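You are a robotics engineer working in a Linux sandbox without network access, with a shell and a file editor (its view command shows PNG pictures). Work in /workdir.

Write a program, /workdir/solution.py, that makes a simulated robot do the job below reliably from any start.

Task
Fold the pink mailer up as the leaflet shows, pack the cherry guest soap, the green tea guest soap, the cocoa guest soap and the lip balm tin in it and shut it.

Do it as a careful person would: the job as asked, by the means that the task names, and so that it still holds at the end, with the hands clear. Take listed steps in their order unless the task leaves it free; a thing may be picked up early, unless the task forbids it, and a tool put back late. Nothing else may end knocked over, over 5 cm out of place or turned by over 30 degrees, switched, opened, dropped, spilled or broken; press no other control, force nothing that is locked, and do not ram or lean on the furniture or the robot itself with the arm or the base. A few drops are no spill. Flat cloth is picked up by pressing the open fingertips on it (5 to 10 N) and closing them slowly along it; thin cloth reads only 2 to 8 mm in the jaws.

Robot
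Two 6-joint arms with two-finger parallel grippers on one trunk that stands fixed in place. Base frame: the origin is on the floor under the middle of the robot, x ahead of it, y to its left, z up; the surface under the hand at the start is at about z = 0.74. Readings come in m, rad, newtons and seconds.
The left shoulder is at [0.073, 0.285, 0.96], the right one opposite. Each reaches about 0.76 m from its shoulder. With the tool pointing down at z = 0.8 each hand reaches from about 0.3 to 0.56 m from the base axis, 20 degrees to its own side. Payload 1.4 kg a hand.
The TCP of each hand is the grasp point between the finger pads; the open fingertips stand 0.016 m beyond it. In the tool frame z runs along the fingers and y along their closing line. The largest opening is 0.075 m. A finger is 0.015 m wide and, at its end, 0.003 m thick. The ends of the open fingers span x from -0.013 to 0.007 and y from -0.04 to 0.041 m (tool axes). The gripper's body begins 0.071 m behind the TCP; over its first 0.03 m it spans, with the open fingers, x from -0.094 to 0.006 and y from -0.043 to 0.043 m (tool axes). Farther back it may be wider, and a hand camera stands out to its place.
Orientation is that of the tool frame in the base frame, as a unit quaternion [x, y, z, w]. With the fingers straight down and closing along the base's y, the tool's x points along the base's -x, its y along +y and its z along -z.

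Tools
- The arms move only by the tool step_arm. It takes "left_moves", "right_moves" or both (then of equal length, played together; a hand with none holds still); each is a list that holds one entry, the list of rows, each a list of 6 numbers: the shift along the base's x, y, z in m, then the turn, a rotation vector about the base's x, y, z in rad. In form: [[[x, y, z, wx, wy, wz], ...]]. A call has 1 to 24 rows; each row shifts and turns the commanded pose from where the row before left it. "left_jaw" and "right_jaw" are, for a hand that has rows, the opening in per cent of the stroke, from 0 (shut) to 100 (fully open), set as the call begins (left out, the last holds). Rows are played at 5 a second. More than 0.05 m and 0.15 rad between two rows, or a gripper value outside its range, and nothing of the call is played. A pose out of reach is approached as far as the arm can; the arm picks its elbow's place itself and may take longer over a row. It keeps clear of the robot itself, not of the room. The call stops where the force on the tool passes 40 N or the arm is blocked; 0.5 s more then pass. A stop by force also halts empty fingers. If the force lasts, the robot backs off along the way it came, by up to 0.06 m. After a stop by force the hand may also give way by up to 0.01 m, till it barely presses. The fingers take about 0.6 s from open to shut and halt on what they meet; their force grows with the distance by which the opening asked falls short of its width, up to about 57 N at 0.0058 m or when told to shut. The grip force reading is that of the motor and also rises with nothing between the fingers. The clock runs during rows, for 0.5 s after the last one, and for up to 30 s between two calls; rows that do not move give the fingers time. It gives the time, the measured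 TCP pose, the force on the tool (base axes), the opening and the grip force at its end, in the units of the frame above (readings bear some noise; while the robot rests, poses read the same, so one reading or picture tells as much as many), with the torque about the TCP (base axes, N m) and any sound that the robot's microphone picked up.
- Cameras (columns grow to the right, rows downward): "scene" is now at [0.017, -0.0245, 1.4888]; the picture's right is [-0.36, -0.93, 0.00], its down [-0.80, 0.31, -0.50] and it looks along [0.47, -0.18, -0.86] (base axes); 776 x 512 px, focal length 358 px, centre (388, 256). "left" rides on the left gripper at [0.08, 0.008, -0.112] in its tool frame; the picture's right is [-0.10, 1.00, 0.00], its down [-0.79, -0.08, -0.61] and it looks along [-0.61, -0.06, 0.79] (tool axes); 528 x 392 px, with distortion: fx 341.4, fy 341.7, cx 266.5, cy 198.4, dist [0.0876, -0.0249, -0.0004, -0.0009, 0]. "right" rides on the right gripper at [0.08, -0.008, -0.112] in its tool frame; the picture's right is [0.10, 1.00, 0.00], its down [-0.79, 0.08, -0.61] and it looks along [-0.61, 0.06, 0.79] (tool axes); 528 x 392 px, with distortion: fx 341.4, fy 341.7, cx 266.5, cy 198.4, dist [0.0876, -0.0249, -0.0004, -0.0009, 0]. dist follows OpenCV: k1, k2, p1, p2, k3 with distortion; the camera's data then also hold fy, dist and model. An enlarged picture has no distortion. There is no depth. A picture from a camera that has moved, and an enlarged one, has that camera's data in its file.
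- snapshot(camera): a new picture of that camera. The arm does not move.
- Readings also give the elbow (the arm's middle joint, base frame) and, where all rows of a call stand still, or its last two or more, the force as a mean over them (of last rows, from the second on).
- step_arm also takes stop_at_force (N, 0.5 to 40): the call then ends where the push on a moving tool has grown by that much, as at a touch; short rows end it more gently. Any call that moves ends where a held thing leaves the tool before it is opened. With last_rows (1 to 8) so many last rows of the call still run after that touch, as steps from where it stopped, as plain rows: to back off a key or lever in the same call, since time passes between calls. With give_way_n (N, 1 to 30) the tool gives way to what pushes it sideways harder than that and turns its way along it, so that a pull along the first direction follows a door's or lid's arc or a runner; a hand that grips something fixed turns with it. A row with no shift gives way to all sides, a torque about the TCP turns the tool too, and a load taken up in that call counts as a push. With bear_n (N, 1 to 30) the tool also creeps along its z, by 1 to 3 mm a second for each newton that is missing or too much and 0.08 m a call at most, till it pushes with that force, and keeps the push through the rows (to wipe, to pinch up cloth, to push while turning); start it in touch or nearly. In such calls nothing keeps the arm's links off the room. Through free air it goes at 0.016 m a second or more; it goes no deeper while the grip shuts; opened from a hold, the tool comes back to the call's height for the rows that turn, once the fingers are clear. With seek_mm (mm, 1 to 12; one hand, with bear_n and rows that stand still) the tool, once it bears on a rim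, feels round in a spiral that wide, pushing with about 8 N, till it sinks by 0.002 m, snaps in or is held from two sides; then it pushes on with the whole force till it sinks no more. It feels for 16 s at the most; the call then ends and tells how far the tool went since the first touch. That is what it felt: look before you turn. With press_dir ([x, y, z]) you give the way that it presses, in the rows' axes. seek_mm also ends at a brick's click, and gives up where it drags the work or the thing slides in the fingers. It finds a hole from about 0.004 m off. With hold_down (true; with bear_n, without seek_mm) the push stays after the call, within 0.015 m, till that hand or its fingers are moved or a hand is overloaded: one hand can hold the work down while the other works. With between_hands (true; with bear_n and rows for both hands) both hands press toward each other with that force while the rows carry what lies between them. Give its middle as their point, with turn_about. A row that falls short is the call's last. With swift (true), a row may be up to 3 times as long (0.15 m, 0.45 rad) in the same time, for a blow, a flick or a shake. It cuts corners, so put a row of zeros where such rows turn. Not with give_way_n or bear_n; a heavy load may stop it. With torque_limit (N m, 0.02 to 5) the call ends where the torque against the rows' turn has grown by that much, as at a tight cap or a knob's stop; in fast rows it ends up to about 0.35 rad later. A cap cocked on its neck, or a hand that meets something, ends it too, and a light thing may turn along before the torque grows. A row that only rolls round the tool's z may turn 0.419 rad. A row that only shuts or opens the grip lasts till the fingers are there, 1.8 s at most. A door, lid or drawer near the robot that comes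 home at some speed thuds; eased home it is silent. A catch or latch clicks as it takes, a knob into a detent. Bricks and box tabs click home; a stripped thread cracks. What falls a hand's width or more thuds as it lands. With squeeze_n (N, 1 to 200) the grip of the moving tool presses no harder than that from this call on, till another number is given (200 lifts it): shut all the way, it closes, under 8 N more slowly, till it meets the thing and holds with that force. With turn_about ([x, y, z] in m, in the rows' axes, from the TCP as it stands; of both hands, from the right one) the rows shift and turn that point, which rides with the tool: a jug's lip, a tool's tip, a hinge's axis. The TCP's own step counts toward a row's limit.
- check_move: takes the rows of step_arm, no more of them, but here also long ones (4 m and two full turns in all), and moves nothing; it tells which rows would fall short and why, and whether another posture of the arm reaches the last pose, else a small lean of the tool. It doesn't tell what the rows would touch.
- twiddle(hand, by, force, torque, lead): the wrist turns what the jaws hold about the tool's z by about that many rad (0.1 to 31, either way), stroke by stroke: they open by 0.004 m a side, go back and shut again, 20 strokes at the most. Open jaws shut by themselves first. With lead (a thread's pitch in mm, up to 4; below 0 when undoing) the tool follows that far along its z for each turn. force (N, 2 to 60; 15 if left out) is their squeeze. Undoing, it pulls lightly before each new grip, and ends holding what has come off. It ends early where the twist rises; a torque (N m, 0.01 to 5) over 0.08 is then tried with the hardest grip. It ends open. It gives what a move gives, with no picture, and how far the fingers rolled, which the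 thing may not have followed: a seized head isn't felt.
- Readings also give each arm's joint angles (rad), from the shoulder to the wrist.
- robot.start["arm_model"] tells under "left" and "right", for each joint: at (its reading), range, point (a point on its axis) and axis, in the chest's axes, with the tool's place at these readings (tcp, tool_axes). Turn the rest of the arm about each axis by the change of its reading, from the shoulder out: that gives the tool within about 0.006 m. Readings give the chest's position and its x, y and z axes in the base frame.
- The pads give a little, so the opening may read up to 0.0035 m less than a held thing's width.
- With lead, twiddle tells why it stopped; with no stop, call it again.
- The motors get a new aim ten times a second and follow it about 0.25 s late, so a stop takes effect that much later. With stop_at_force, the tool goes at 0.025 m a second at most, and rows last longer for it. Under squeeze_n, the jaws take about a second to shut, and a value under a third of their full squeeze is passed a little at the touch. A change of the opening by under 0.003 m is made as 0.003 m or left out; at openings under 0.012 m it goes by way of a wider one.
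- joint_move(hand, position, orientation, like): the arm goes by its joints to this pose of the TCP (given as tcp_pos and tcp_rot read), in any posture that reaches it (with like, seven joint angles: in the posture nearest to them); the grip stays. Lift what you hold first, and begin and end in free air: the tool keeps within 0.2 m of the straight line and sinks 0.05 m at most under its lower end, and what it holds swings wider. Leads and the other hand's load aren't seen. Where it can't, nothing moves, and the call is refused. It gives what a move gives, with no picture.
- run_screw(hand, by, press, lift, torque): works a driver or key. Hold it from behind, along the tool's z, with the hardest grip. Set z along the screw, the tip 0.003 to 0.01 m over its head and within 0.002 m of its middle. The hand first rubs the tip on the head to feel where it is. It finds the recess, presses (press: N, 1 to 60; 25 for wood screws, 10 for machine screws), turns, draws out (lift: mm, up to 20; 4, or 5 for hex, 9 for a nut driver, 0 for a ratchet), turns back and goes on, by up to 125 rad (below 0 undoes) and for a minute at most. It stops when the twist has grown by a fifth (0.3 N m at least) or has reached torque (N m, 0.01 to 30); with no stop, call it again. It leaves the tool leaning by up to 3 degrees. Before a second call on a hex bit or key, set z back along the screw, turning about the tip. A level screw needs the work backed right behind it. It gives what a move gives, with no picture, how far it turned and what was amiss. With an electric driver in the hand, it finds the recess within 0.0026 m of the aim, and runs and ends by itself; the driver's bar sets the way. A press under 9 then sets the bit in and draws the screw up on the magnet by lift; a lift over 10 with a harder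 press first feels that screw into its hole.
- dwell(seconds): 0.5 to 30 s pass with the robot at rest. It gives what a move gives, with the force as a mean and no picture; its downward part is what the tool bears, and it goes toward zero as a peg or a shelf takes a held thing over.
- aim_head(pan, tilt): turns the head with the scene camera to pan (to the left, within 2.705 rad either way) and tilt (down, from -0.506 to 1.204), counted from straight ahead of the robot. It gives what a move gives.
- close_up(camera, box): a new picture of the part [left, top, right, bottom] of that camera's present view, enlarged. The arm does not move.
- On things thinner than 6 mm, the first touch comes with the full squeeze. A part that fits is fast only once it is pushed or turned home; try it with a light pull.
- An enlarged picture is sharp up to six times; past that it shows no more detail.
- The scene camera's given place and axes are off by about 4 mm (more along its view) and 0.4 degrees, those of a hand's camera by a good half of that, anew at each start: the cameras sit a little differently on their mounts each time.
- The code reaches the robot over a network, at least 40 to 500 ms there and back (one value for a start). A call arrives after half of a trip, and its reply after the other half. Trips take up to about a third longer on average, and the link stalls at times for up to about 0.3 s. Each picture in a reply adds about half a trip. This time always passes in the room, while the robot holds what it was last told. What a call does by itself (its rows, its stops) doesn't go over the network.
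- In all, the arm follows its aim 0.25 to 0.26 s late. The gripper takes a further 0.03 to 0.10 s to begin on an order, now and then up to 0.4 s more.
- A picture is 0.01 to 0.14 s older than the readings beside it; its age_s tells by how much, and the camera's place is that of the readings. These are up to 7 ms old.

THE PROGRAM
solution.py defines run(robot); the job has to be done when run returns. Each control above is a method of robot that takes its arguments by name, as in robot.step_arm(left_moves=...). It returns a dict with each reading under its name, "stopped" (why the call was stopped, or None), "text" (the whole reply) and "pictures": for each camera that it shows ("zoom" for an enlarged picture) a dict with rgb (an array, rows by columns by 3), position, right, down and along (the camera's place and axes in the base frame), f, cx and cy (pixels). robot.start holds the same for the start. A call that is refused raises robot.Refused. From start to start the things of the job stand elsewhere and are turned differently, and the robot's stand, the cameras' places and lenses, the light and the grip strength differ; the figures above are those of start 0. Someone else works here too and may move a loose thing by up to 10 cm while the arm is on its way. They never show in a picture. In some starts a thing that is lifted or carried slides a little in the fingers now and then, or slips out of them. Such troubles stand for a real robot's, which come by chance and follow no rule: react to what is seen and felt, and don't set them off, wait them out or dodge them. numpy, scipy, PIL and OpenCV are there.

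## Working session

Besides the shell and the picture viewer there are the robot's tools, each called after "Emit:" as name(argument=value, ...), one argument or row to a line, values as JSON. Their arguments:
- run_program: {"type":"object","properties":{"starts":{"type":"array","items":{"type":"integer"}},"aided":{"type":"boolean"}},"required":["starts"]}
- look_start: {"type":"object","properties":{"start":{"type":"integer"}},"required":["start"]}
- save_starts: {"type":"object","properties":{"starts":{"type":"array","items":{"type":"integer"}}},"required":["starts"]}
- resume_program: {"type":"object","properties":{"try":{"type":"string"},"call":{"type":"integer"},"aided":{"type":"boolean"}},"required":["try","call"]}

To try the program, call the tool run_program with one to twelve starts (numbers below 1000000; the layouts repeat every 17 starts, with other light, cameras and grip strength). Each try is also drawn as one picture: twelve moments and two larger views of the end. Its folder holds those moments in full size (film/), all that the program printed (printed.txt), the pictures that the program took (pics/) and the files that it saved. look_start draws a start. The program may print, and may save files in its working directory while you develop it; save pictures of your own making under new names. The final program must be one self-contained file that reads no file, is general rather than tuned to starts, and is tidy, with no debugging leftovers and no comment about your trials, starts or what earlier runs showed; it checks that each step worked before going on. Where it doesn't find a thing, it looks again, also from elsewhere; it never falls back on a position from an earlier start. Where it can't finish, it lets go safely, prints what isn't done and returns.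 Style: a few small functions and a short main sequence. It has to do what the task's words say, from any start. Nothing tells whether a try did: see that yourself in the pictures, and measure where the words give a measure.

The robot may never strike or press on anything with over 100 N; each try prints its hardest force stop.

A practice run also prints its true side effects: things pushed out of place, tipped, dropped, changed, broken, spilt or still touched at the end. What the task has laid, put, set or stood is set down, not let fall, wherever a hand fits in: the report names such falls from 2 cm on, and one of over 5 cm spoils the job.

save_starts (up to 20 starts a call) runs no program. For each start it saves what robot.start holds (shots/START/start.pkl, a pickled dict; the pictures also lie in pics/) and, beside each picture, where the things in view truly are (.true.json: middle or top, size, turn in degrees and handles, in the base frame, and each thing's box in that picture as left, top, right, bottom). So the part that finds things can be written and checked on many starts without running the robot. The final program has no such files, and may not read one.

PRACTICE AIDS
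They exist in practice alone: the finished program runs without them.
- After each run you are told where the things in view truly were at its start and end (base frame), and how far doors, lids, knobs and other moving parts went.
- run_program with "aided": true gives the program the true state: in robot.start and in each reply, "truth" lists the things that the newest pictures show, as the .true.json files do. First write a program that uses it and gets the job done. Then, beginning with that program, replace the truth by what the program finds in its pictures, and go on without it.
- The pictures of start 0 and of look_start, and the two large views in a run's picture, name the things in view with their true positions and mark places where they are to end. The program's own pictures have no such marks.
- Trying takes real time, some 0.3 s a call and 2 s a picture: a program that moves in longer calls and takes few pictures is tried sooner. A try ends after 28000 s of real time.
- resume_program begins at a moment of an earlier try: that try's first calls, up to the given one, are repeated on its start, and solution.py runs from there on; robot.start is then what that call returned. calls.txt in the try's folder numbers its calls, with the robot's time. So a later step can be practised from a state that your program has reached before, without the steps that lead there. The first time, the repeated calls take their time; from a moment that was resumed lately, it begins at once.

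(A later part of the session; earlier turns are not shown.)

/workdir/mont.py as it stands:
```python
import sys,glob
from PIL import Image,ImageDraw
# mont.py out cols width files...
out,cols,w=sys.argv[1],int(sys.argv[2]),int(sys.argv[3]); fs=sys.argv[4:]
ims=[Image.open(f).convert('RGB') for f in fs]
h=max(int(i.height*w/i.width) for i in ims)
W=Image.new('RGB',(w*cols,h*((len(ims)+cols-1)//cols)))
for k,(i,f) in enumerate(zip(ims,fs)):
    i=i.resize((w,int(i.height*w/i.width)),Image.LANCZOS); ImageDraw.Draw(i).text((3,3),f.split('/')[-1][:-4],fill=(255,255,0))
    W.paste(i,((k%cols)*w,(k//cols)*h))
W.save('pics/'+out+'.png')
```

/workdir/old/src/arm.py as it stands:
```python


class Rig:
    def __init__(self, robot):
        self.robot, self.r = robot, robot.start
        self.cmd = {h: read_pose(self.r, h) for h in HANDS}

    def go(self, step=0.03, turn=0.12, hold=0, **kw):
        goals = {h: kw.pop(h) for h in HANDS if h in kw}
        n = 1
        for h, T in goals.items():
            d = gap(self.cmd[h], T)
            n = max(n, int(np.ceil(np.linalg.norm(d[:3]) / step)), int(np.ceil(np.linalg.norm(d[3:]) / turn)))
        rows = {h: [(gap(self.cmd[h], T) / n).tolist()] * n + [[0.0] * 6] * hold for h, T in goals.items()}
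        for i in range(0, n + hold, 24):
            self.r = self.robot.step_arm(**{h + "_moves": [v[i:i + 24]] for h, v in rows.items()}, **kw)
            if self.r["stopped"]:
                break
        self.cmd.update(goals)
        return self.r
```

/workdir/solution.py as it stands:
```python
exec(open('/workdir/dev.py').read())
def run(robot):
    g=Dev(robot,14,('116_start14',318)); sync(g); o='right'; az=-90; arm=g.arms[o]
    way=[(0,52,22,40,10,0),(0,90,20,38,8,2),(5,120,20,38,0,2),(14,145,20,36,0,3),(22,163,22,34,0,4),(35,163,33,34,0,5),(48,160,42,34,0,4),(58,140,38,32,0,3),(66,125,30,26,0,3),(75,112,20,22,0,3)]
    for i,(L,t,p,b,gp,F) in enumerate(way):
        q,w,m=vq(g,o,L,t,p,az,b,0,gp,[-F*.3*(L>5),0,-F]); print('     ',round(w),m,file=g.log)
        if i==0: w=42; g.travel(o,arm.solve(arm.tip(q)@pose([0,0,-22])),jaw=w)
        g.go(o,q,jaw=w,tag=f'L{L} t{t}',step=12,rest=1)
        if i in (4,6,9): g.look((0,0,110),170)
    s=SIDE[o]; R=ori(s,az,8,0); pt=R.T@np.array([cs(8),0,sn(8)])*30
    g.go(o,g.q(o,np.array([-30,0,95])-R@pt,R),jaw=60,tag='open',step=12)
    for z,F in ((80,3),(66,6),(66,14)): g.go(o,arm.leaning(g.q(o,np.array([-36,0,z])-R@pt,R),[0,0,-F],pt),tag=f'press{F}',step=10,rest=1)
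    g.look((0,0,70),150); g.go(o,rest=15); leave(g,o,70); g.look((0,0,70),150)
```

```bash
cd /workdir && cat dev.py | sed -n 331,470p; for r in 044 046 049; do echo "=== $r"; cat runs/${r}_start14/solution.py; done
```

```text
    h=OTHER[o]; arm=g.arms[o]; s=SIDE[o]; c=o[0]
    up={'floor':g.M@about([0,-s*237,0],rot(X,s*8)),'F':62}
    g.go(h,*carry(g,h,'F',G,[{'F':62}],F=[0,0,-2]),*carry(g,h,'F',G,[up]),tag='roll')
    n=c+'i'; P=(-42,s*215); al=(c+'o',c+'t'); cost=lambda R:abs(R[:,0,1])*1.5
    k0=key(g,n,P,up,al,cost,back=6)
    ks=[moved(k0,g.M[:3,:3]@[0,s*38,0]),k0,key(g,n,P,{'F':62,**flap(o,14,0)},al,cost)]+[key(g,n,(-42,s*v),{'F':F,**flap(o,a,3)},al,cost) for a,v,F in ((35,212,62),(55,208,65),(75,205,72))]
    qs,_=sweep(g,o,ks,other=True,skip=(c+'fe',c+'be'))
    g.angles['floor']=up['floor']; g.travel(o,qs[0],jaw=0); del g.angles['floor']; g.go(o,qs[1])
    g.play({h:carry(g,h,'F',G,[{'F':62}],F=[0,0,-9]),o:[arm.leaning(qs[2],ks[2]['n']*1.5)]},step=10,tag='down')
    for q,k in zip(qs[3:],ks[3:]):
        g.play({h:carry(g,h,'F',G,[{'F':k['st']['front']}],F=-k['n']@g.M[:3,:3]*[1,1,0]*1.5+[0,0,-9]),o:[arm.leaning(q,k['n']*1.5)]},step=15,tag='up')

def pkey(g,P,st,normal,Rs=ANY_WAY,cost=0):
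    "closed fingertips at P (box frame), pushing along normal"
    R=g.M[:3,:3]@Rs; d=Rs[:,:,2]@normal
    return dict(T=pose(apply(g.M,P),R),c=np.where(d>-.1,0,np.inf)+cost,st=long(st),n=g.M[:3,:3]@normal)
def back_ear_keys(g,h):
    s=SIDE[h]; n=f'{h} back ear'; B0=g.angles['back']; ks=[key(g,n,(92,s*143.8),{n:g.angles.get(n,0),'B':B0},back=10)]
    for u,v,B in ((68,142,75),(48,135,75),(42,115,65),(42,82,58)):
        d=np.array([u-64,38.5]); nn=d@[-sn(B),cs(B)]; e=np.degrees(np.arctan2(nn,v-99.8)); st={n:e,'B':B}
        ks.append(pkey(g,(u,s*v,40),st,g.M[:3,:3].T@part(g,n,st)[:3,2]))
    return ks
def ears(g,o,G):
    h=OTHER[o]; arm=g.arms[o]
    g.go(h,*carry(g,h,'F',G,[{'F':72}],F=[0,0,-9]),tag='press')
    for end in ('front','back'):
        ks=ear_keys(g,o,end) if end=='front' else back_ear_keys(g,o); qs,c=sweep(g,o,ks,other=True)
        g.travel(o,arm.solve(arm.tip(qs[0])@pose([0,0,-35])),jaw=0); g.go(o,qs[0])
        g.go(o,*[arm.leaning(q,k['n']*2) for q,k in zip(qs[1:],ks[1:])],step=20,tag=end)
        g.go(o,arm.solve(pose([0,0,45])@arm.tip()@pose([0,0,-25])),tag='off')
def lift_flap(g,o,G):
    h=OTHER[o]; arm=g.arms[o]; s=SIDE[o]; c=o[0]
    up={'floor':g.M@about([0,-s*103,0],rot(X,s*13)),'F':62}
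    g.go(h,*carry(g,h,'F',G,[{'F':62}],F=[0,0,-2]),*carry(g,h,'F',G,[up],F=[0,0,-3],T=[s*100,0,0]),tag='roll')
    n=c+'i'; al=(c+'o',c+'t'); cost=lambda R:abs(R[:,0,1])*1.5
    ks=[key(g,n,(-42,s*v),{'F':F,**flap(o,a,3)},al,cost) for a,v,F in ((17,210,62),(35,212,62),(55,208,65),(75,205,72))]
    qs,_=sweep(g,o,ks,other=True,skip=(c+'fe',c+'be'))
    g.angles['floor']=up['floor']; g.travel(o,arm.solve(arm.tip(qs[0])@pose([0,0,-45])),jaw=0); del g.angles['floor']; g.go(o,qs[0])
    g.go(h,*carry(g,h,'F',G,[{'F':62}],F=[0,0,-9]),step=15,tag='down')
    for q,k in zip(qs[1:],ks[1:]):
        g.play({h:carry(g,h,'F',G,[{'F':k['st']['front']}],F=-k['n']@g.M[:3,:3]*[1,1,0]*1.5+[0,0,-9]),o:[arm.leaning(q,k['n']*1.5)]},step=15,tag='up')

def rollq(g,o,v,z,pitch,lam=0,w=75,F=(0,0),uf=-65.5,chk=True):
    s=SIDE[o]; R=rot(X,-s*lam)@rot(Y,-pitch)@tool(-90*s); pt=np.array([0,s*w/2,0])
    q=g.q(o,np.array([uf+(w if w else 37.5)*cs(pitch),s*v,z])-R@pt,R)
    if chk: print('    ',v,z,g.room(o,q,w,skip=[NM[o[0]+k] for k in ('o','t','i','fe','be')]+['front']),file=g.log)
    return g.arms[o].leaning(q,g.M[:3,:3]@[0,s*F[0],F[1]],pt)
def glide(g,h,q,n=4):
    a=g.arms[h]; A=a.tip(a.aim); d=gap(A,a.tip(q))
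    return [a.solve(pose(A[:3,3]+f*d[:3],spin(f*d[3:])@A[:3,:3])) for f in np.linspace(0,1,n+1)[1:]]

def rollq(g,o,u,v,z,az,pitch,lam=0,w=75,F=(0,0),chk=True):
    "az: 0 = straddling the side wall, 90 = second finger toward the front; (u,v,z) is the rolling fingertip"
    s=SIDE[o]; R=rot(X,-s*lam)@rot(Y,-pitch)@tool(s*az); pt=np.array([0,-s*w/2,0])
    if u is None: u=-64+w*abs(R[0,1])+6*abs(R[0,0])
    q=g.q(o,np.array([u,s*v,z])-R@pt,R)
    if chk: print('    ',round(u),v,z,'2nd',np.array([u,s*v,z])-2*R@pt,g.room(o,q,w,skip=[NM[o[0]+k] for k in ('o','t','i','fe','be')]+['front']),file=g.log)
    return g.arms[o].leaning(q,g.M[:3,:3]@[0,s*F[0],F[1]],pt)

def pickR(g,h,cands,pts,w,skip=(),st={},other=True,off=(0,0,0)):
    "cands: (label, R[, cost]); pts: tip places"
    R=np.array([c[1] for c in cands]); T=pose(np.array(pts,float)[:,None]-R@np.array(off,float),R[None])
    m=g.room(h,g.arms[h].solve(g.M@T),w,long(st),[NM.get(k,k) for k in skip],other).min(0); c=worry(m)+np.array([k[2] if len(k)>2 else 0 for k in cands]); i=c.argmin()
    print('   pick',h,cands[i][0],f'{c[i]:.1f}',m[i],file=g.log,flush=True); return R[i]
def ori(s,az,pitch,lam): return rot(X,-s*lam)@rot(Y,-pitch)@tool(s*az)
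def seat(g,o,v=99.5):
    s=SIDE[o]; arm=g.arms[o]
    R=pickR(g,o,[((az,p),ori(s,az,p,0),p/50) for az in (70,90,110,-70,-90,-110) for p in (0,10,20)],[(-15,s*v,68)],0)
    g.travel(o,g.q(o,(-15,s*v,92),R),jaw=0); g.servo(o,(-15,s*v,76),R,n=2)
    for N in (6,15,24):
        g.go(o,arm.leaning(g.q(o,(-15,s*v,67),R),[0,0,-N]),step=6,turn=.04,rest=1,tag=f'N{N}')
    leave(g,o)

def things(g):
    return {t['name']:pose([*np.array(t['centre'])*1e3],rot(Z,t['yaw']+90)) for t in g.reply['truth'] if 'soap' in t['name'] or 'tin' in t['name']}
def pack(g,h,name,T,slot):
    a=g.arms[h]; tin='tin' in name; w=38 if tin else 42
    Gs=np.array([pose(rot(Y,-p)@[0,0,-6*0]+[0,0,-3],rot(Z,y0)@rot(Y,-p)@tool(f)) for p in range(0,46,5) for f in (0,180) for y0 in (range(0,360,20) if tin else (0,180))])
    ps=np.array([p for p in range(0,46,5) for f in (0,180) for y0 in (range(0,360,20) if tin else (0,180))])
    sk=list(g.clutter); m1=np.minimum(g.room(h,a.solve(T@Gs),70,skip=sk),g.room(h,a.solve(pose(90*Z)@T@Gs),70,skip=sk)); best=None
    for y in (range(0,360,20) if tin else (0,180)):
        S=g.M@pose([*slot,12],rot(Z,y)); m=np.minimum(m1,np.minimum(g.room(h,a.solve(S@Gs),w+6),g.room(h,a.solve(pose(80*Z)@S@Gs),w+6))); c=worry(m)+ps/60; i=c.argmin()
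        if best is None or c[i]<best[0]: best=c[i],Gs[i],S,m[i],ps[i]
    c,G,S,m,p=best; print('   pack',name,f'{c:.1f} pitch {p}',m,file=g.log)
    g.travel(h,a.solve(pose(50*Z)@T@G),jaw=70); g.go(h,a.solve(T@G),step=20); g.go(h,jaw=0,rest=4,squeeze_n=15,tag='grip')
    g.go(h,a.solve(pose(90*Z)@T@G)); g.travel(h,a.solve(pose(90*Z)@S@G)); g.go(h,a.solve(pose(10*Z)@S@G),step=20)
    g.go(h,a.leaning(a.solve(S@G),[0,0,-2]),step=6); g.go(h,jaw=w+7,rest=2); g.go(h,a.solve(pose(90*Z)@S@G),tag='out')
def wing(g,o):
    h=OTHER[o]; s=SIDE[o]; arm=g.arms[o]
    G=choose_grip(g,h,'F',[grip((-105,-s*v),s*a,f) for v in (30,45) for a in (-20,-10,0,10,20,30,40) for f in (1,-1)],[{}],other=False,cost=0)
    take(g,h,'F',G); G=held(g,h); g.go(h,*carry(g,h,'F',G,[{}],F=[0,0,-10]),tag='press'); n=o+' wing'
    ks=[key(g,n,(127.3+d,s*(91.4+r)),{n:e},back=bk) for e,d,r,bk in ((0,62,44,10),(0,62,44,0),(35,62,44,0),(70,62,44,0),(105,62,42,0),(138,62,40,0))]
    qs,c=sweep(g,o,ks,other=True)
    g.travel(o,arm.solve(arm.tip(qs[0])@pose([0,0,-35])),jaw=0); g.go(o,qs[0])
    g.go(o,*[arm.leaning(q,k['n']*2) for q,k in zip(qs[2:],ks[2:])],step=20,tag='wing'); g.look((0,0,130),200)
    g.go(o,*qs[-2:2:-1],arm.solve(arm.tip(qs[3])@pose([0,0,-45])),tag='off'); drop(g,h); g.snap(); sync(g)
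def hold_front(g,h,goal=None,N=10):
    s=SIDE[h]
    G=choose_grip(g,h,'F',[grip((-105,s*v),-s*a,f) for v in (35,50) for a in (20,30,40) for f in (1,-1)],[{}]+([{'floor':goal}] if goal is not None else []),other=False,cost=0)
    take(g,h,'F',G); sync(g); G=held(g,h)
    if goal is not None: g.go(h,*carry(g,h,'F',G,[{'floor':goal}],F=[0,0,-2]),tag='shift',step=15); g.snap(); sync(g); G=held(g,h)
    g.go(h,*carry(g,h,'F',G,[{}],F=[0,0,-N]),tag='press')
def wing(g,o):
    s=SIDE[o]; arm=g.arms[o]; n=o+' wing'
    ks=[key(g,n,(127.3+d,s*(91.4+r)),{n:e},back=bk) for e,d,r,bk in ((0,62,44,10),(0,62,44,0),(35,62,44,0),(70,62,44,0),(105,62,42,0),(138,62,40,0))]
    qs,c=sweep(g,o,ks,other=True)
    g.travel(o,arm.solve(arm.tip(qs[0])@pose([0,0,-35])),jaw=0); g.go(o,qs[0])
    for q,k in zip(qs[2:],ks[2:]): g.go(o,arm.leaning(q,k['n']*2.5),step=20,tag='wing')
    g.go(o,*qs[-2:2:-1],arm.solve(arm.tip(qs[3])@pose([0,0,-45])),tag='off'); g.snap(); sync(g)
def hold_tuck(g,h,sts=({'T':8},),N=9):
    s=SIDE[h]; a=g.arms[h]
    G=choose_grip(g,h,'T',[grip((283,s*v),180+s*an,f) for v in (0,25) for an in range(-10,51,10) for f in (1,-1)],sts,w=40,back=45,skip=('LID',),other=False)
    take(g,h,'T',G,sts[0],w=45,back=45); g.go(h,*carry(g,h,'T',G,sts[:1],F=[0,0,-N]),tag='strut'); return G
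def hold_strip(g,h,N=13):
    s=SIDE[h]
    R=pickR(g,h,[((az,p,l),ori(s,az,p,l),abs(l-28)/20) for az in (0,180) for p in (0,15,30) for l in (25,35)],[(-25,s*100.5,68)],0,other=False)
    g.travel(h,g.q(h,(-25,s*103,95),R),jaw=0); g.servo(h,(-25,s*100.5,73),R,n=3)
    g.go(h,g.arms[h].leaning(g.q(h,(-25,s*100.5,65),R),[0,0,-4]),step=4,turn=.02); g.press(h,[0,0,-N],step=8,turn=.06)
def vq(g,o,L,t,p,az,a=32,v=0,w=None,F=0):
    s=SIDE[o]; d=lambda f:np.array([-sn(f),0,cs(f)]); C=np.array([64,v,64.8])+123.7*d(L); P1=C-a*d(L)-1.5*d(L+90); c=d(90+p)
    b,w_=np.linalg.solve(np.c_[-d(L+t),c][::2],(C-1.5*d(L+t+90)-P1)[::2]); w=w or w_
    R=ori(s,az,p,0); q=g.q(o,P1+c*w/2,R); print('    V',L,t,f'b={b:.0f} w={w:.0f}',g.room(o,q,w,long({'LID':L,'T':t}),['lid','tuck']),file=g.log)
    return g.arms[o].leaning(q,g.M[:3,:3]@d(L+90)*F,R.T@(-c*w/2)),w
def wing(g,o,peak=147):
    s=SIDE[o]; arm=g.arms[o]; n=o+' wing'
    ks=[key(g,n,(127.3+d,s*(91.4+r)),{n:e},back=bk) for e,d,r,bk in ((0,62,44,10),(0,62,44,0),(35,62,44,0),(70,62,44,0),(110,62,42,0),(peak,62,40,0))]
    qs,c=sweep(g,o,ks,other=True)
    g.travel(o,arm.solve(arm.tip(qs[0])@pose([0,0,-35])),jaw=0)
    g.go(o,qs[0],*[arm.leaning(q,k['n']*2.5) for q,k in zip(qs[2:],ks[2:])],step=20,tag='wing',rest=20)
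    g.go(o,*qs[-2:2:-1],arm.solve(arm.tip(qs[3])@pose([0,0,-45])),tag='off'); sync(g)
def vq(g,o,L,t,p,az,b=38,v=0,gapw=0,F=(0,0,0)):
    s=SIDE[o]; d=lambda f:np.array([-sn(f),0,cs(f)]); C=np.array([64,v,64.8])+123.7*d(L); P2=C+b*d(L+t)+1.5*d(L+t-90); c=d(90+p)
    w=max(((P2-C)@d(L+90)+1.5)/(c@d(L+90)),(P2-C)@c+1.5)+gapw; q=g.q(o,P2-c*w/2,ori(s,az,p,0))
    return g.arms[o].leaning(q,g.M[:3,:3]@F),w,g.room(o,q,w,long({'LID':L,'T':t}),['lid','tuck'])
=== 044
exec(open('/workdir/dev.py').read())
def run(robot):
    g=Dev(robot,14); h='left'; o='right'; arm=g.arms[h]; N=17
    k=Walk(g,h,(-127,50),(-1,0),tool(-90),w=75); E=k.E; W=g.M[:3,:3]
    def at(b,f,D,gam,lam,w): 
        pt=np.array([0,np.sign(k.L[1])*w/2,-D]); return k.q(swung(E,b,f),k.ori(0,gam,lam),pt),pt
    keys=[(k.q(E,k.ori(7,0,9),k.L),k.w,{}),(k.q(E,k.ori(0,30,38),k.L),k.w,{}),(k.q(E+[42,0,18],k.ori(7,0,1),k.L),k.w,{}),(at(45,8,30,0,35,30)[0],30,{}),(at(30,8,30,0,35,75)[0],75,{})]
    P,H=g.holder(o,[(u,v,abs(v-E[1])/40) for u in (95,) for v in (0,10,20,30,40,50)],keys,N=N)
    hq=g.hold(o,P,H,N=N)
    enter(k,hq,N); g.frozen=1
    def sw(b,f,D,gam,lam,w,R,**kw):
        q,pt=at(b,f,D,gam,lam,w); F=rot(Y,b)@[R,0,1.3]; return arm.leaning(q,W@F,pt)
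    g.go(h,sw(8,3,8,25,40,75,3),sw(16,5,12,15,40,75,3),step=15,tag='b16')
    g.go(h,sw(30,8,25,0,40,75,2),step=20,tag='b30')
    g.look((-60,30,80),120)
    g.go(h,sw(42,8,32,0,38,25,1),jaw=25,step=20,tag='b42')
    g.go(h,sw(42,8,32,0,40,3,0),jaw=0,rest=2,tag='grip')
    g.look((0,0,80),190)
=== 046
exec(open('/workdir/dev.py').read())
def run(robot):
    g=Dev(robot,14,('044_start14',9)); h='left'; o='right'; arm=g.arms[h]; g.M=pose([412,-109,740],rot(Z,-19)); g.frozen=1
    k=Walk(g,h,(-127,54),(-1,0),tool(-90),w=75); E=k.E; W=g.M[:3,:3]
    def at(b,f,D,gam,lam,w): 
        pt=np.array([0,np.sign(k.L[1])*w/2,-D]); return k.q(swung(E,b,f),k.ori(0,gam,lam),pt),pt
    def sw(b,f,D,gam,lam,w,R,**kw):
        q,pt=at(b,f,D,gam,lam,w); F=rot(Y,b)@[R,0,1.3]; return arm.leaning(q,W@F,pt)
    g.go(h,sw(8,3,8,25,40,75,3),sw(16,5,12,25,40,75,3),sw(30,8,25,25,40,75,2),step=20,tag='b30')
    g.go(h,sw(44,8,38,25,38,25,1),jaw=25,step=20,tag='b42')
    g.go(h,sw(44,8,38,25,38,3,0),jaw=0,rest=2,tag='grip')
    G=inv(part(g,'F',{'floor':g.M@about([64,0,1.5],rot(Y,g.angles['back']))}))@arm.tip(); print(G,file=g.log)
    leave(g,o,60); park(g,o)
    g.M=pose([400,-105,740],rot(Z,-19))
    g.go(h,*carry(g,h,'F',G,[{'floor':g.M@about([64,0,1.5],rot(Y,b)),'F':f} for b,f in ((25,35),(8,60))],F=[0,0,-1],T=[0,200,0]),*carry(g,h,'F',G,[{'F':f} for f in (80,95,108)],F=[0,0,-4],T=[0,250,0]),tag='fold')
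    g.look((0,0,60),190)
    g.go(h,*carry(g,h,'F',G,[{'F':85}],F=[0,0,-1]),tag='relax')
    g.frozen=0; g.truth(g.reply); g.note()
    G=inv(part(g,'F',{}))@arm.tip(); print(G,file=g.log)
    pickle.dump(G,open('/workdir/G.pkl','wb'))
=== 049
exec(open('/workdir/dev.py').read())
def run(robot):
    g=Dev(robot,14,('046_start14',12)); h='left'; o='right'; arm=g.arms[h]; M0=g.M=pose([412,-109,740],rot(Z,-19)); g.frozen=1
    up=lambda b,f:{'floor':g.M@about([64,0,1.5],rot(Y,b)),'F':f,'B':b}
    G=inv(part(g,'F',up(g.angles['back'],g.angles['front'])))@arm.tip(); pt=apply(inv(G),[-64,40,1.5])
    def sw(b,f,P,Mf=0): 
        H=(250-Mf+P*128*cs(b))/(128*sn(b)); q=carry(g,h,'F',G,[up(b,f)],F=[H,0,-P],pt=pt,T=[0,Mf,0])[0]
        print(b,g.room(h,q,3,long(up(b,f)),['front']),file=g.log); return q
    g.go(h,*carry(g,h,'F',G,[up(35,8)],F=[0,0,-1]),tag='b35')
    leave(g,o,25)
    g.M=M0@pose([-110,0,0])
    g.go(h,*carry(g,h,'F',G,[up(35,8)],F=[-1,0,-2]),tag='shift')
    plan=((50,12,4,100),(70,5,5,50),(90,-8,6,-80),(108,-20,6,-200))
    keys=[(carry(g,h,'F',G,[up(b,f)])[0],3,up(b,f)) for b,f,_,_ in plan]+[(sw(*plan[-1]),3,up(112,-20))]
    g.angles.update(back=35,lid=0); M=g.M
    P,H=g.holder(o,[(u,v,abs(v)/100+u/200) for u in (170,190,210) for v in (-80,-50,-20)],keys,N=14)
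    st=up(35,8); solids=g.solids; g.solids=lambda a={},skip=():solids({**long(st),**a},skip)
    hq=g.hold(o,P,H,N=14); g.solids=solids
    for p in plan: g.go(h,sw(*p),tag=f'b{p[0]}')
    g.look((60,0,90),190)
    g.go(h,*carry(g,h,'F',G,[up(82,0)],F=[0,0,-2]),tag='b80')
    a=g.arms[o]; T=a.tip(); g.go(o,a.q,a.solve(pose(g.M[:3,:3]@[0,-40,30])@T),a.solve(pose(g.M[:3,:3]@[-20,-150,90])@T),tag='leave')
    st=up(82,0); g.solids=lambda a={},skip=():solids({**long(st),**a},skip); park(g,o); g.solids=solids
    way=[]
    for b,f,u in ((62,0,-90),(44,10,-50),(25,35,-20),(8,60,-10)):
        g.M=M0@pose([u,0,0]); way+=carry(g,h,'F',G,[up(b,f)],F=[0,0,-1],T=[0,150,0])
    g.go(h,*way,*carry(g,h,'F',G,[{'F':f} for f in (80,95,108)],F=[0,0,-4],T=[0,250,0]),tag='fold')
    g.go(h,*carry(g,h,'F',G,[{'F':88}],F=[0,0,-2]),tag='relax')
    g.frozen=0; g.truth(g.reply); g.look((0,0,90),190)
    G=inv(part(g,'F',{}))@arm.tip(); print(G,file=g.log)
    pickle.dump(G,open('/workdir/G.pkl','wb'))
```

```bash
cd /workdir && for r in 101 102 106 107 116 118; do echo "=== $r"; cat runs/${r}_start14/solution.py; done; cat last.sh; ls old/src; wc old/src/*
```

```text
=== 101
exec(open('/workdir/dev.py').read())
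def run(robot):
    g=Dev(robot,14,('100_start14',173)); h='left'; o='right'; arm=g.arms[o]; s=SIDE[o]; sync(g)
    g.snap(); sync(g)
    up={'floor':g.M@about([0,-s*103,0],rot(X,s*13))}
    G=choose_grip(g,h,'F',[grip((-100,v),a,f) for v in (30,45) for a in (-40,-30,-20,-10,0,10,20) for f in (1,-1)],[{},up],other=False,cost=0)
    take(g,h,'F',G); G=held(g,h); F=g.angles['front']
    g.go(h,*carry(g,h,'F',G,[{'F':F}],F=[0,0,-10]),tag='press')
    for end,sg in (('front',-1),('back',1)):
        n=f'{o} {end} ear'; e0=g.angles[n]
        ks=[key(g,n,(sg*(64+hh),s*(99.8+r)),{n:e},back=bk) for e,hh,r,bk in ((e0,28,44,10),(e0,28,44,0),(85,28,42,0),(115,30,40,0),(140,32,38,0))]
        qs,c=sweep(g,o,ks,other=True)
        g.travel(o,arm.solve(arm.tip(qs[0])@pose([0,0,-35])),jaw=0); g.go(o,qs[0])
        g.go(o,*[arm.leaning(q,k['n']*2) for q,k in zip(qs[2:],ks[2:])],step=20,tag=end)
        g.go(o,*qs[-2:1:-1],arm.solve(pose([0,0,45])@arm.tip(qs[2])@pose([0,0,-25])),tag='off')
    g.look((0,-100,50),150)
    c=o[0]
    g.go(h,*carry(g,h,'F',G,[up],F=[0,0,-3],T=[s*100,0,0]),tag='roll')
    n=c+'i'; al=(c+'o',c+'t'); cost=lambda R:abs(R[:,0,1])*1.5
    ks=[key(g,n,(-20,s*v),{**flap(o,a,3)},al,cost) for a,v in ((17,210),(25,212),(35,212),(55,208),(75,205))]
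    qs,_=sweep(g,o,ks,other=True,skip=(c+'fe',c+'be'))
    g.angles['floor']=up['floor']; g.travel(o,arm.solve(arm.tip(qs[0])@pose([0,0,-45])),jaw=0); del g.angles['floor']; g.go(o,qs[0])
    g.go(h,*carry(g,h,'F',G,[{}],F=[0,0,-12]),step=15,tag='down')
    for q,k in zip(qs[1:],ks[1:]):
        g.play({h:carry(g,h,'F',G,[{'F':F}],F=-k['n']@g.M[:3,:3]*[1,1,0]*1.5+[0,0,-12]),o:[arm.leaning(q,k['n']*1.5)]},step=15,tag='up')
    g.look((0,-100,50),150)
=== 102
exec(open('/workdir/dev.py').read())
def run(robot):
    g=Dev(robot,14,('101_start14',196)); h='left'; o='right'; arm=g.arms[o]; s=SIDE[o]; sync(g); G=held(g,h); F=g.angles['front']
    P=lambda *k,**kw:rollq(g,o,*k,**kw)
    def S(): T=inv(g.M)@arm.tip(); print('        ',[g.seen.get(o+' '+k) for k in ('outer','top','inner')],'palm',apply(T,[6,0,-87]),'pitch',np.degrees(np.arccos(-T[2,2])).round(1),file=g.log)
    H=lambda f=0,N=11:carry(g,h,'F',G,[{'F':F}],F=[0,s*f,-N])
    g.go(o,*glide(g,o,P(10,150,90,0,40,20,0)),tag='turn'); S()
    g.go(o,P(10,135,55,0,40,15,0)); g.go(o,P(10,106,52,0,40,15,0,(-3,0)),step=12,tag='wall'); S()
    g.go(o,P(10,112,100,0,45,10,0,(-1,0)),step=15); S()
    g.go(o,P(10,112,102,0,45,5,75),jaw=75); S(); g.look((0,-60,70),170)
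    for v,z,f in ((92,103,(-3,-1)),(73,90,(-2,-3)),(62,80,(-1,-4)),(54,65,(0,-3)),(54,50,(0,-2))):
        g.play({o:[P(20,v,z,0,48,0,75,f)],h:H(-f[0])},step=10); S()
    g.look((0,-60,70),170)
    for v,z,w in ((60,38,66),(64,31,56),(70,26,44),(77,23,33),(77,23,33)):
        g.go(o,P(24,v,z,0,50,0,w,chk=False)+(arm.aim-arm.q),jaw=w,step=8); S()
    sync(g)
    g.go(o,P(22,95,21,0,50,0,10,chk=False)+(arm.aim-arm.q)*.5,jaw=12,step=6,rest=3,tag='near'); S()
    g.go(o,arm.q,jaw=0,rest=4,tag='shut'); S()
    T0=arm.tip()
    for Fp,Ft in ((14,4),(24,9),(34,14),(44,20),(54,27),(64,35)):
        q=arm.solve(about(T0[:3,3],rot(g.M[:3,1],-3))@T0)
        g.go(o,arm.leaning(q,[0,0,-Fp],[6,0,-87])+arm.leaning(q,[0,0,Ft])-q,step=4,turn=.03,rest=1,tag=f'N{Fp}'); S()
        if g.angles[o+' top']>87: break
    g.go(o,arm.q); g.go(o,jaw=30,rest=3,tag='open')
    g.go(o,arm.solve(pose([0,0,70])@arm.tip()),tag='up'); g.snap()
=== 106
exec(open('/workdir/dev.py').read())
def run(robot):
    g=Dev(robot,14,('103_start14',211)); h='left'; o='right'; arm=g.arms[o]; s=SIDE[o]; sync(g); G=held(g,h); F=g.angles['front']
    P=lambda *k,**kw:rollq(g,o,*k,chk=False,**kw)
    def S(): T=inv(g.M)@arm.tip(); print('        ',[g.seen.get(o+' '+k) for k in ('outer','top','inner')],'palm',apply(T,[6,0,-87]),'pitch',np.degrees(np.arccos(-T[2,2])).round(1),g.reply[o+'_force'],file=g.log)
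    g.go(o,P(42,91,23,0,50,0,18)+(arm.aim-arm.q)*.5,jaw=18,step=6,rest=1,tag='near'); S()
    for n in (7,9,12,15,9):
        g.go(o,jaw=18,rest=3); g.go(o,arm.q,jaw=0,rest=8,squeeze_n=n,tag=f'S{n}'); S()
    T0=arm.tip()
    for Fp,Ft in ((15,3),(25,6),(35,10),(45,15)):
        q=arm.solve(about(T0[:3,3],rot(g.M[:3,1],-2))@T0)
        g.go(o,arm.leaning(q,[0,0,-Fp],[6,0,-87])+arm.leaning(q,[0,0,Ft])-q,step=4,turn=.03,rest=1,tag=f'N{Fp}'); S()
        if g.angles[o+' top']>87: break
    g.go(o,arm.q); g.go(o,jaw=30,rest=3,tag='open',squeeze_n=200)
    g.go(o,arm.solve(pose([0,0,70])@arm.tip()),tag='up'); g.snap(); sync(g)
    drop(g,h); park(g,o); park(g,h); g.look((0,0,90),200)
=== 107
exec(open('/workdir/dev.py').read())
def run(robot):
    g=Dev(robot,14,('106_start14',235)); sync(g)
    T={'cherry':(509,233,66),'green':(419,276,64),'cocoa':(371,-400,-90),'tin':(471,-400,-90)}
    for h,n,slot in (('left','cherry',(20,0)),('left','green',(20,53)),('right','cocoa',(20,-53)),('right','tin',(-34,0))):
        x,y,a=T[n]; pack(g,h,n,pose([x,y,757],rot(Z,a+90)),slot)
        if n in ('green','tin'): park(g,h)
    g.look((0,0,90),200); sync(g)
    h,o='left','right'; s=SIDE[o]; arm=g.arms[o]
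    G=choose_grip(g,h,'F',[grip((-105,v),a,f) for v in (30,45) for a in (-40,-30,-20,-10,0,10,20) for f in (1,-1)],[{}],other=False,cost=0)
    take(g,h,'F',G); G=held(g,h); g.go(h,*carry(g,h,'F',G,[{}],F=[0,0,-10]),tag='press')
    sts=[{'T':t} for t in (0,35,70,105,138)]
    G=choose_grip(g,o,'T',[grip((251+d,s*v),-s*a,f) for d in (25,35) for v in (62,70) for a in range(60,161,10) for f in (1,-1)],sts,w=30,back=45,skip=('LID',))
    take(g,o,'T',G,w=30,back=45)
    g.go(o,*carry(g,o,'T',G,sts[1:]),tag='tuck'); g.look((0,0,130),200)
    g.go(o,*carry(g,o,'T',G,[{'T':105},{'T':75}]),tag='back'); drop(g,o,30,45); g.snap(); sync(g)
    n=o+' wing'
    ks=[key(g,n,(127.3+d,s*(91.4+r)),{n:e},back=bk) for e,d,r,bk in ((0,65,44,10),(0,65,44,0),(35,65,44,0),(70,65,44,0),(105,65,42,0),(138,65,40,0))]
    qs,c=sweep(g,o,ks,other=True)
    g.travel(o,arm.solve(arm.tip(qs[0])@pose([0,0,-35])),jaw=0); g.go(o,qs[0])
    g.go(o,*[arm.leaning(q,k['n']*2) for q,k in zip(qs[2:],ks[2:])],step=20,tag='wing'); g.look((0,0,130),200)
    g.go(o,*qs[-2:1:-1],arm.solve(arm.tip(qs[2])@pose([0,0,-35])),tag='off'); g.look((0,0,130),200)
=== 116
exec(open('/workdir/dev.py').read())
def run(robot):
    g=Dev(robot,14,('109_start14',282)); sync(g)
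    drop(g,'left'); g.snap(); sync(g)
    hold_tuck(g,'left'); sync(g); wing(g,'right'); drop(g,'left',45,50); park(g,'left'); g.snap(); sync(g)
    sts=[{'T':t,'LID':l} for t,l in ((8,0),(35,2),(60,3),(85,3))]
    G=hold_tuck(g,'right',sts); sync(g); wing(g,'left'); park(g,'left'); o='right'; arm=g.arms[o]; sync(g)
    pt=apply(inv(G),[251,0,1.5])
    for st in sts[1:]: g.go(o,*carry(g,o,'T',G,[st],F=[1.5,0,-6],T=[0,-130,0],pt=pt),tag='tuck',rest=12*(st is sts[-1]))
    g.go(o,*carry(g,o,'T',G,[{'T':50,'LID':1}]),tag='back'); drop(g,o,30,45); g.snap(); sync(g); g.look((0,0,130),200)
=== 118
exec(open('/workdir/dev.py').read())
def run(robot):
    g=Dev(robot,14,('116_start14',318)); sync(g); o='right'; az=-90; arm=g.arms[o]
    way=[(0,52,22,40,10,0),(0,90,20,38,8,2),(5,120,20,38,0,2),(14,145,20,36,0,3),(22,163,22,34,0,4),(35,163,33,34,0,5),(48,160,42,34,0,4),(58,140,38,32,0,3),(66,125,30,26,0,3),(75,112,20,22,0,3)]
    for i,(L,t,p,b,gp,F) in enumerate(way):
        q,w,m=vq(g,o,L,t,p,az,b,0,gp,[-F*.3*(L>5),0,-F]); print('     ',round(w),m,file=g.log)
        if i==0: w=42; g.travel(o,arm.solve(arm.tip(q)@pose([0,0,-22])),jaw=w)
        g.go(o,q,jaw=w,tag=f'L{L} t{t}',step=12,rest=1)
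        if i in (4,6,9): g.look((0,0,110),170)
    s=SIDE[o]; R=ori(s,az,8,0); pt=R.T@np.array([cs(8),0,sn(8)])*30
    g.go(o,g.q(o,np.array([-30,0,95])-R@pt,R),jaw=60,tag='open',step=12)
    for z,F in ((80,3),(66,6),(66,14)): g.go(o,arm.leaning(g.q(o,np.array([-36,0,z])-R@pt,R),[0,0,-F],pt),tag=f'press{F}',step=10,rest=1)
    g.look((0,0,70),150); g.go(o,rest=15); leave(g,o,70); g.look((0,0,70),150)
d=$(ls -d runs/* | sort | tail -1); echo $d; cat $d/log.txt; f=$(ls $d/pics/*zoom*.png 2>/dev/null | grep -v /000_); [ -n "$f" ] && python3 mont.py m ${1:-2} ${2:-600} $f
arm.py
body.py
card.py
kin.py
world.py
   20   106   823 old/src/arm.py
   62   638  3355 old/src/body.py
   66   561  3636 old/src/card.py
   81   392  2482 old/src/kin.py
   37   209  1615 old/src/world.py
  266  1906 11911 total
```

View /workdir/start0/pics/000_scene.png

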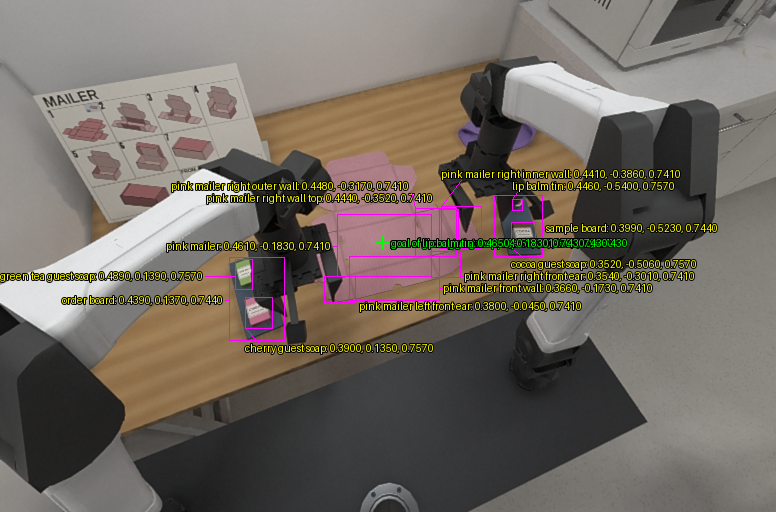

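```bash
cd /workdir && cat caltest.py; echo ======; cat calfit.py; echo ======; cat offcal.py; echo =====; cat old/src/card.py | tail -30; cat old/src/world.py; cat start0/pics/000_left.json | head -50
```

```text
exec(open('src/kin.py').read()+open('src/card.py').read())
import pickle,sys
from scipy.optimize import least_squares
np.set_printoptions(precision=1,suppress=True,linewidth=200)
P,N=flat_outline()
def maps(pic):
    f=cv2.GaussianBlur(pic['rgb'].astype('f4'),(0,0),.7)+8; L=np.log(f)
    mag=L[...,0]+L[...,2]-2*L[...,1]; val=f.max(2)
    m=(mag>.15)&(mag<.7)&(val>85)&(L[...,0]>L[...,2]-.05); ref=np.median(mag[m]); v=np.median(val[m])
    pink=np.clip((mag+.2)/(ref+.2),0,1)*np.clip((val/v-.25)/.4,0,1)
    grip=cv2.dilate(cv2.morphologyEx((val<.5*v).astype('u1'),cv2.MORPH_OPEN,np.ones((5,5))),np.ones((7,7)))
    return pink.astype('f4'),(1-grip).astype('f4')
def fit(pic,C):
    pink,free=maps(pic)
    for reach in (40,25,15,8,5,3,3):
        px=pixels(pic,apply(inv(C),P)); n=pixels(pic,apply(inv(C),P+N*1e-3))-px
        t=pixels(pic,apply(inv(C),P+np.cross(Z,N)*1e-3))-px; nn=np.c_[t[:,1],-t[:,0]]; nn*=np.sign((nn*n).sum(1))[:,None]; n=nn/np.linalg.norm(nn,axis=1)[:,None]
        s=np.arange(-reach-2,reach+2.1,.5); L=px[:,None]+n[:,None]*s[:,None]
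        v=sample(pink,L); ok=sample(free,L)>.99
        d=(v[:,:-6]-v[:,6:])*(ok[:,:-6]&ok[:,6:]); ss=s[3:-3]
        k=np.argmax(d*np.exp(-.5*(ss/reach)**2),1); i=np.arange(len(k)); good=d[i,k]>.4
        w=np.clip(d-.5*d[i,k][:,None],0,None)*(np.abs(ss-ss[k][:,None])<2.6); off=(w*ss).sum(1)/(w.sum(1)+1e-9)
        q=(px+n*off[:,None])[good]
        f=lambda x:np.r_[((pixels(pic,apply(inv(shifted(C,x)),P[good]))-q)*n[good]).sum(1),x[:3]*50,x[3:]*15]
        r=least_squares(f,np.zeros(6),loss='cauchy',f_scale=max(reach/5,.6),x_scale=[.01]*3+[.05]*3); C=shifted(C,r.x)
    J=r.jac; cov=np.linalg.inv(J.T@J)
    return C,good.sum(),np.median(np.abs(r.fun[:-6])),cov
if __name__=='__main__':
  for run in sys.argv[1:]:
    M,D=pickle.load(open(f'runs/{run}/cal.pkl','rb')); ims=[]
    for d in D:
        C0=inv(M)@cam_pose(d['pic']); C,n,e,cov=fit(d['pic'],C0); d['C']=M@C; d['n']=n; d['e']=e; d['cov']=cov
        T=read_pose(d['r'],d['h']); Tt=M@C@inv(cam_pose(d['pic']))@T; g=gap(T,Tt)
        print(d['h'][0],n,'%.2f'%e,'sd',np.sqrt(np.diag(cov))[:3].max().round(4),'tcp',g[:3]*1e3,'rot',np.degrees(g[3:]),'tool',np.degrees(g[3:]@T[:3,:3]),'q',np.degrees(joints(d['h'],Tt)-joints(d['h'],T)))
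        im=d['pic']['rgb'][...,::-1].copy()
        for p in pixels(d['pic'],apply(inv(C),P)): cv2.circle(im,tuple(np.int32(np.clip(p,-99,999))),1,(0,255,0),-1)
        ims.append(cv2.resize(im,None,fx=.5,fy=.5,interpolation=cv2.INTER_AREA)); del d['pic']['rgb']
    cv2.imwrite('pics/m.png',np.vstack([np.hstack(ims[i:i+6]) for i in range(0,36,6)]))
    pickle.dump(D,open(f'runs/{run}/fit.pkl','wb'))
======
exec(open('src/kin.py').read()+open('src/card.py').read())
import pickle,sys
from scipy.optimize import least_squares
np.set_printoptions(precision=2,suppress=True,linewidth=200)
def grav(h,q):
    T,p,a=chain(h,q); w=T[:3,3]-T[:3,:3]@TCP
    ms=[(1.4,(p[1]+p[2])/2,1),(1.0,(p[2]+p[3])/2,2),(.45,p[4],3),(.9,w+T[:3,:3]@[0,0,.07],5)]
    return np.array([sum(np.cross(c-p[j],-Z*9.81*m)@a[j] for m,c,k in ms if k>=j) for j in range(6)])
for run in sys.argv[1:]:
    D=[d for d in pickle.load(open(f'runs/{run}/fit.pkl','rb')) if d['n']>100 and d['e']<.5]
    for d in D:
        T=read_pose(d['r'],d['h']); d['q']=joints(d['h'],T); d['mount']=inv(T)@cam_pose(d['pic']); d['g']=grav(d['h'],d['q']); d['lag']=np.tanh((joints(d['h'],d['cmd'])-d['q'])/.002)
    M0=pickle.load(open(f'runs/{run}/cal.pkl','rb'))[0]
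    for mode in ([],['g'],['lag'],['g','lag','sg'],['g','sc']):
        def parts(x,d):
            k=HANDS.index(d['h']); y=x[3+k*12:15+k*12]; e=x[27:].reshape(-1,6)
            dq=y[:6].copy()
            for m,c in zip(mode,e): dq+=c*{'g':d['g']*.3,'lag':d['lag'],'sg':np.tanh(d['g']/.1),'sc':d['q']-[0,.6,1.6,1,0,0]}[m]
            Mi=shifted(M0,np.array([x[0],x[1],0,0,0,x[2]]))
            C=chain(d['h'],d['q']+dq)[0]@shifted(d['mount'],y[6:]); Cm=Mi@inv(M0)@d['C']
            return C,Cm
        def f(x):
            o=[]
            for d in D:
                C,Cm=parts(x,d); g=gap(C,Cm); g=np.r_[g[:3]@M0[:3,:3],g[3:]@M0[:3,:3]]
                o+=list(np.linalg.cholesky(np.linalg.inv(d['cov']+np.diag([.0005]*3+[.001]*3)**2)).T@g)
            return np.r_[o,x[27:]/.03,x[9:15]/.004,x[21:27]/.004]
        r=least_squares(f,np.zeros(27+6*len(mode)),x_scale=.01); x=r.x
        E=np.array([gap(*[c@inv(d['mount']) for c in parts(x,d)]) for d in D])
        print(run,mode,'chi',np.sqrt(np.mean(r.fun**2)).round(2),'tcp rms',E[:,:3].std(0)*1e3,'rot',np.degrees(E[:,3:].std(0)),'M',x[:3]*1e3)
        for k in (0,1): y=x[3+k*12:15+k*12]; print('    ',np.degrees(y[:6]),y[6:9]*1e3,np.degrees(y[9:]))
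        for m,c in zip(mode,x[27:].reshape(-1,6)): print('    ',m,np.degrees(c))
======
src=open('calfit.py').read().split('for run in')[0]; exec(src)
for run in sys.argv[1:]:
  D0=[d for d in pickle.load(open(f'runs/{run}/fit.pkl','rb')) if d['n']>100 and d['e']<.5]
  M0=pickle.load(open(f'runs/{run}/cal.pkl','rb'))[0]; out={}
  for h in HANDS:
    D=[d for d in D0 if d['h']==h]
    for d in D:
        T=read_pose(d['r'],d['h']); d['q']=joints(d['h'],T); d['mount']=inv(T)@cam_pose(d['pic'])
    def f(x):
        o=[]
        for d in D:
            c=np.array([.06,.3*SIDE[h],.96]); R=spin([x[15],x[16],0]); B=pose(x[12:15]+c-R@c,R)
            C=B@chain(h,d['q']+x[:6])[0]@shifted(d['mount'],x[6:12]); g=gap(C,d['C']); g=np.r_[g[:3]@M0[:3,:3],g[3:]@M0[:3,:3]]
            o+=list(np.linalg.cholesky(np.linalg.inv(d['cov']+np.diag([.0007]*3+[.001]*3)**2)).T@g)
        return np.r_[o,x[12:]/.02,x[6:9]/.002,x[9:12]/.004]
    r=least_squares(f,np.zeros(17),x_scale=.01); out[h]=r.x; print(r.x*1e3)
  pickle.dump(out,open(f'cal_{run.split("start")[1]}.pkl','wb'))
=====
                n = -n
            count = max(1, round(length / spacing))
            for t in (np.arange(count) + 0.5) / count:
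                p = a + t * (b - a)
                if hole or all(cv2.pointPolygonTest(q, tuple(map(float, p + k * n)), False) < 0 for q in polys for k in (1, 4)):
                    points.append([*p / 1000, CARD])
                    normals.append([*n, 0])
    return np.array(points), np.array(normals)


def cam_pose(pic):
    u, _, vt = np.linalg.svd(np.array([pic["right"], pic["down"], pic["along"]], float).T)
    return pose(pic["position"], u @ vt)


def pixels(pic, q):
    """Pixel places of points given in the camera's own frame."""
    z = np.maximum(q[..., 2], 1e-3)
    x, y = q[..., 0] / z, q[..., 1] / z
    if pic.get("dist") is not None:
        k1, k2, p1, p2 = pic["dist"][:4]
        r = np.minimum(x * x + y * y, 1.5)
        k = 1 + k1 * r + k2 * r * r
        x, y = x * k + 2 * p1 * x * y + p2 * (r + 2 * x * x), y * k + p1 * (r + 2 * y * y) + 2 * p2 * x * y
    return np.stack([x * pic["f"] + pic["cx"], y * pic.get("fy", pic["f"]) + pic["cy"]], -1)


def sample(img, px):
    px = np.float32(px - 0.5)
    return cv2.remap(img, px[..., 0], px[..., 1], cv2.INTER_LINEAR, borderValue=0)


def frames(M, angles):
    """Where each panel's part of the flat drawing (m) lies in the room, for creases at these angles."""
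    out = {}
    for name, (parent, at, axis, _) in PANELS.items():
        if parent is None:
            out[name] = M
        else:
            p, R = np.array([at[0] / 1000, at[1] / 1000, CARD / 2]), rot(axis, angles.get(name, 0.0))
            out[name] = out[parent] @ pose(p - R @ p, R)
    return out


def slab(outline, low, high):
    """The bounding planes (rows of normal and offset) of a convex prism; always eight sides, then its two faces."""
    hull = cv2.convexHull(np.float32(outline), clockwise=False)
    hull = cv2.approxPolyDP(hull, 0.002, True)[:, 0].astype(float)
    d = np.roll(hull, -1, 0) - hull
    n = np.c_[d[:, 1], -d[:, 0]] / np.linalg.norm(d, axis=1)[:, None]
    sides = np.c_[n, np.zeros(len(n)), -(n @ np.array(outline).T).max(1)]
    return np.r_[sides[np.arange(8) % len(sides)], [[0, 0, -1, low], [0, 0, 1, -high]]]


SLABS = {name: slab(np.array(p[3]) / 1000, 0, CARD) for name, p in PANELS.items()}


def solids(M, angles, skip=()):
    return [SLABS[name] @ inv(T) for name, T in frames(M, angles).items() if name not in skip]


def solid_gap(centres, radii, planes):
    """The least distance between the spheres and the prisms."""
    planes = np.float32(planes)
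    d = np.float32(centres).reshape(-1, 3) @ planes[..., :3].reshape(-1, 3).T + planes[..., 3].ravel()
    d = d.reshape(centres.shape[:-1] + planes.shape[:2])
    return (np.hypot(np.maximum(d[..., :8].max(-1), 0), np.maximum(d[..., 8:].max(-1), 0)).min(-1) - radii).min(-1)
{"position": [0.1932, 0.0263, 1.0663], "right": [0.1028, 0.9947, -0.0015], "down": [0.7806, -0.0797, 0.62], "along": [0.6166, -0.065, -0.7846], "f": 341.4, "cx": 266.5, "cy": 198.4, "fy": 341.7, "dist": [0.0876, -0.0249, -0.0004, -0.0009, 0], "model": "radial", "age_s": 0.047}
```

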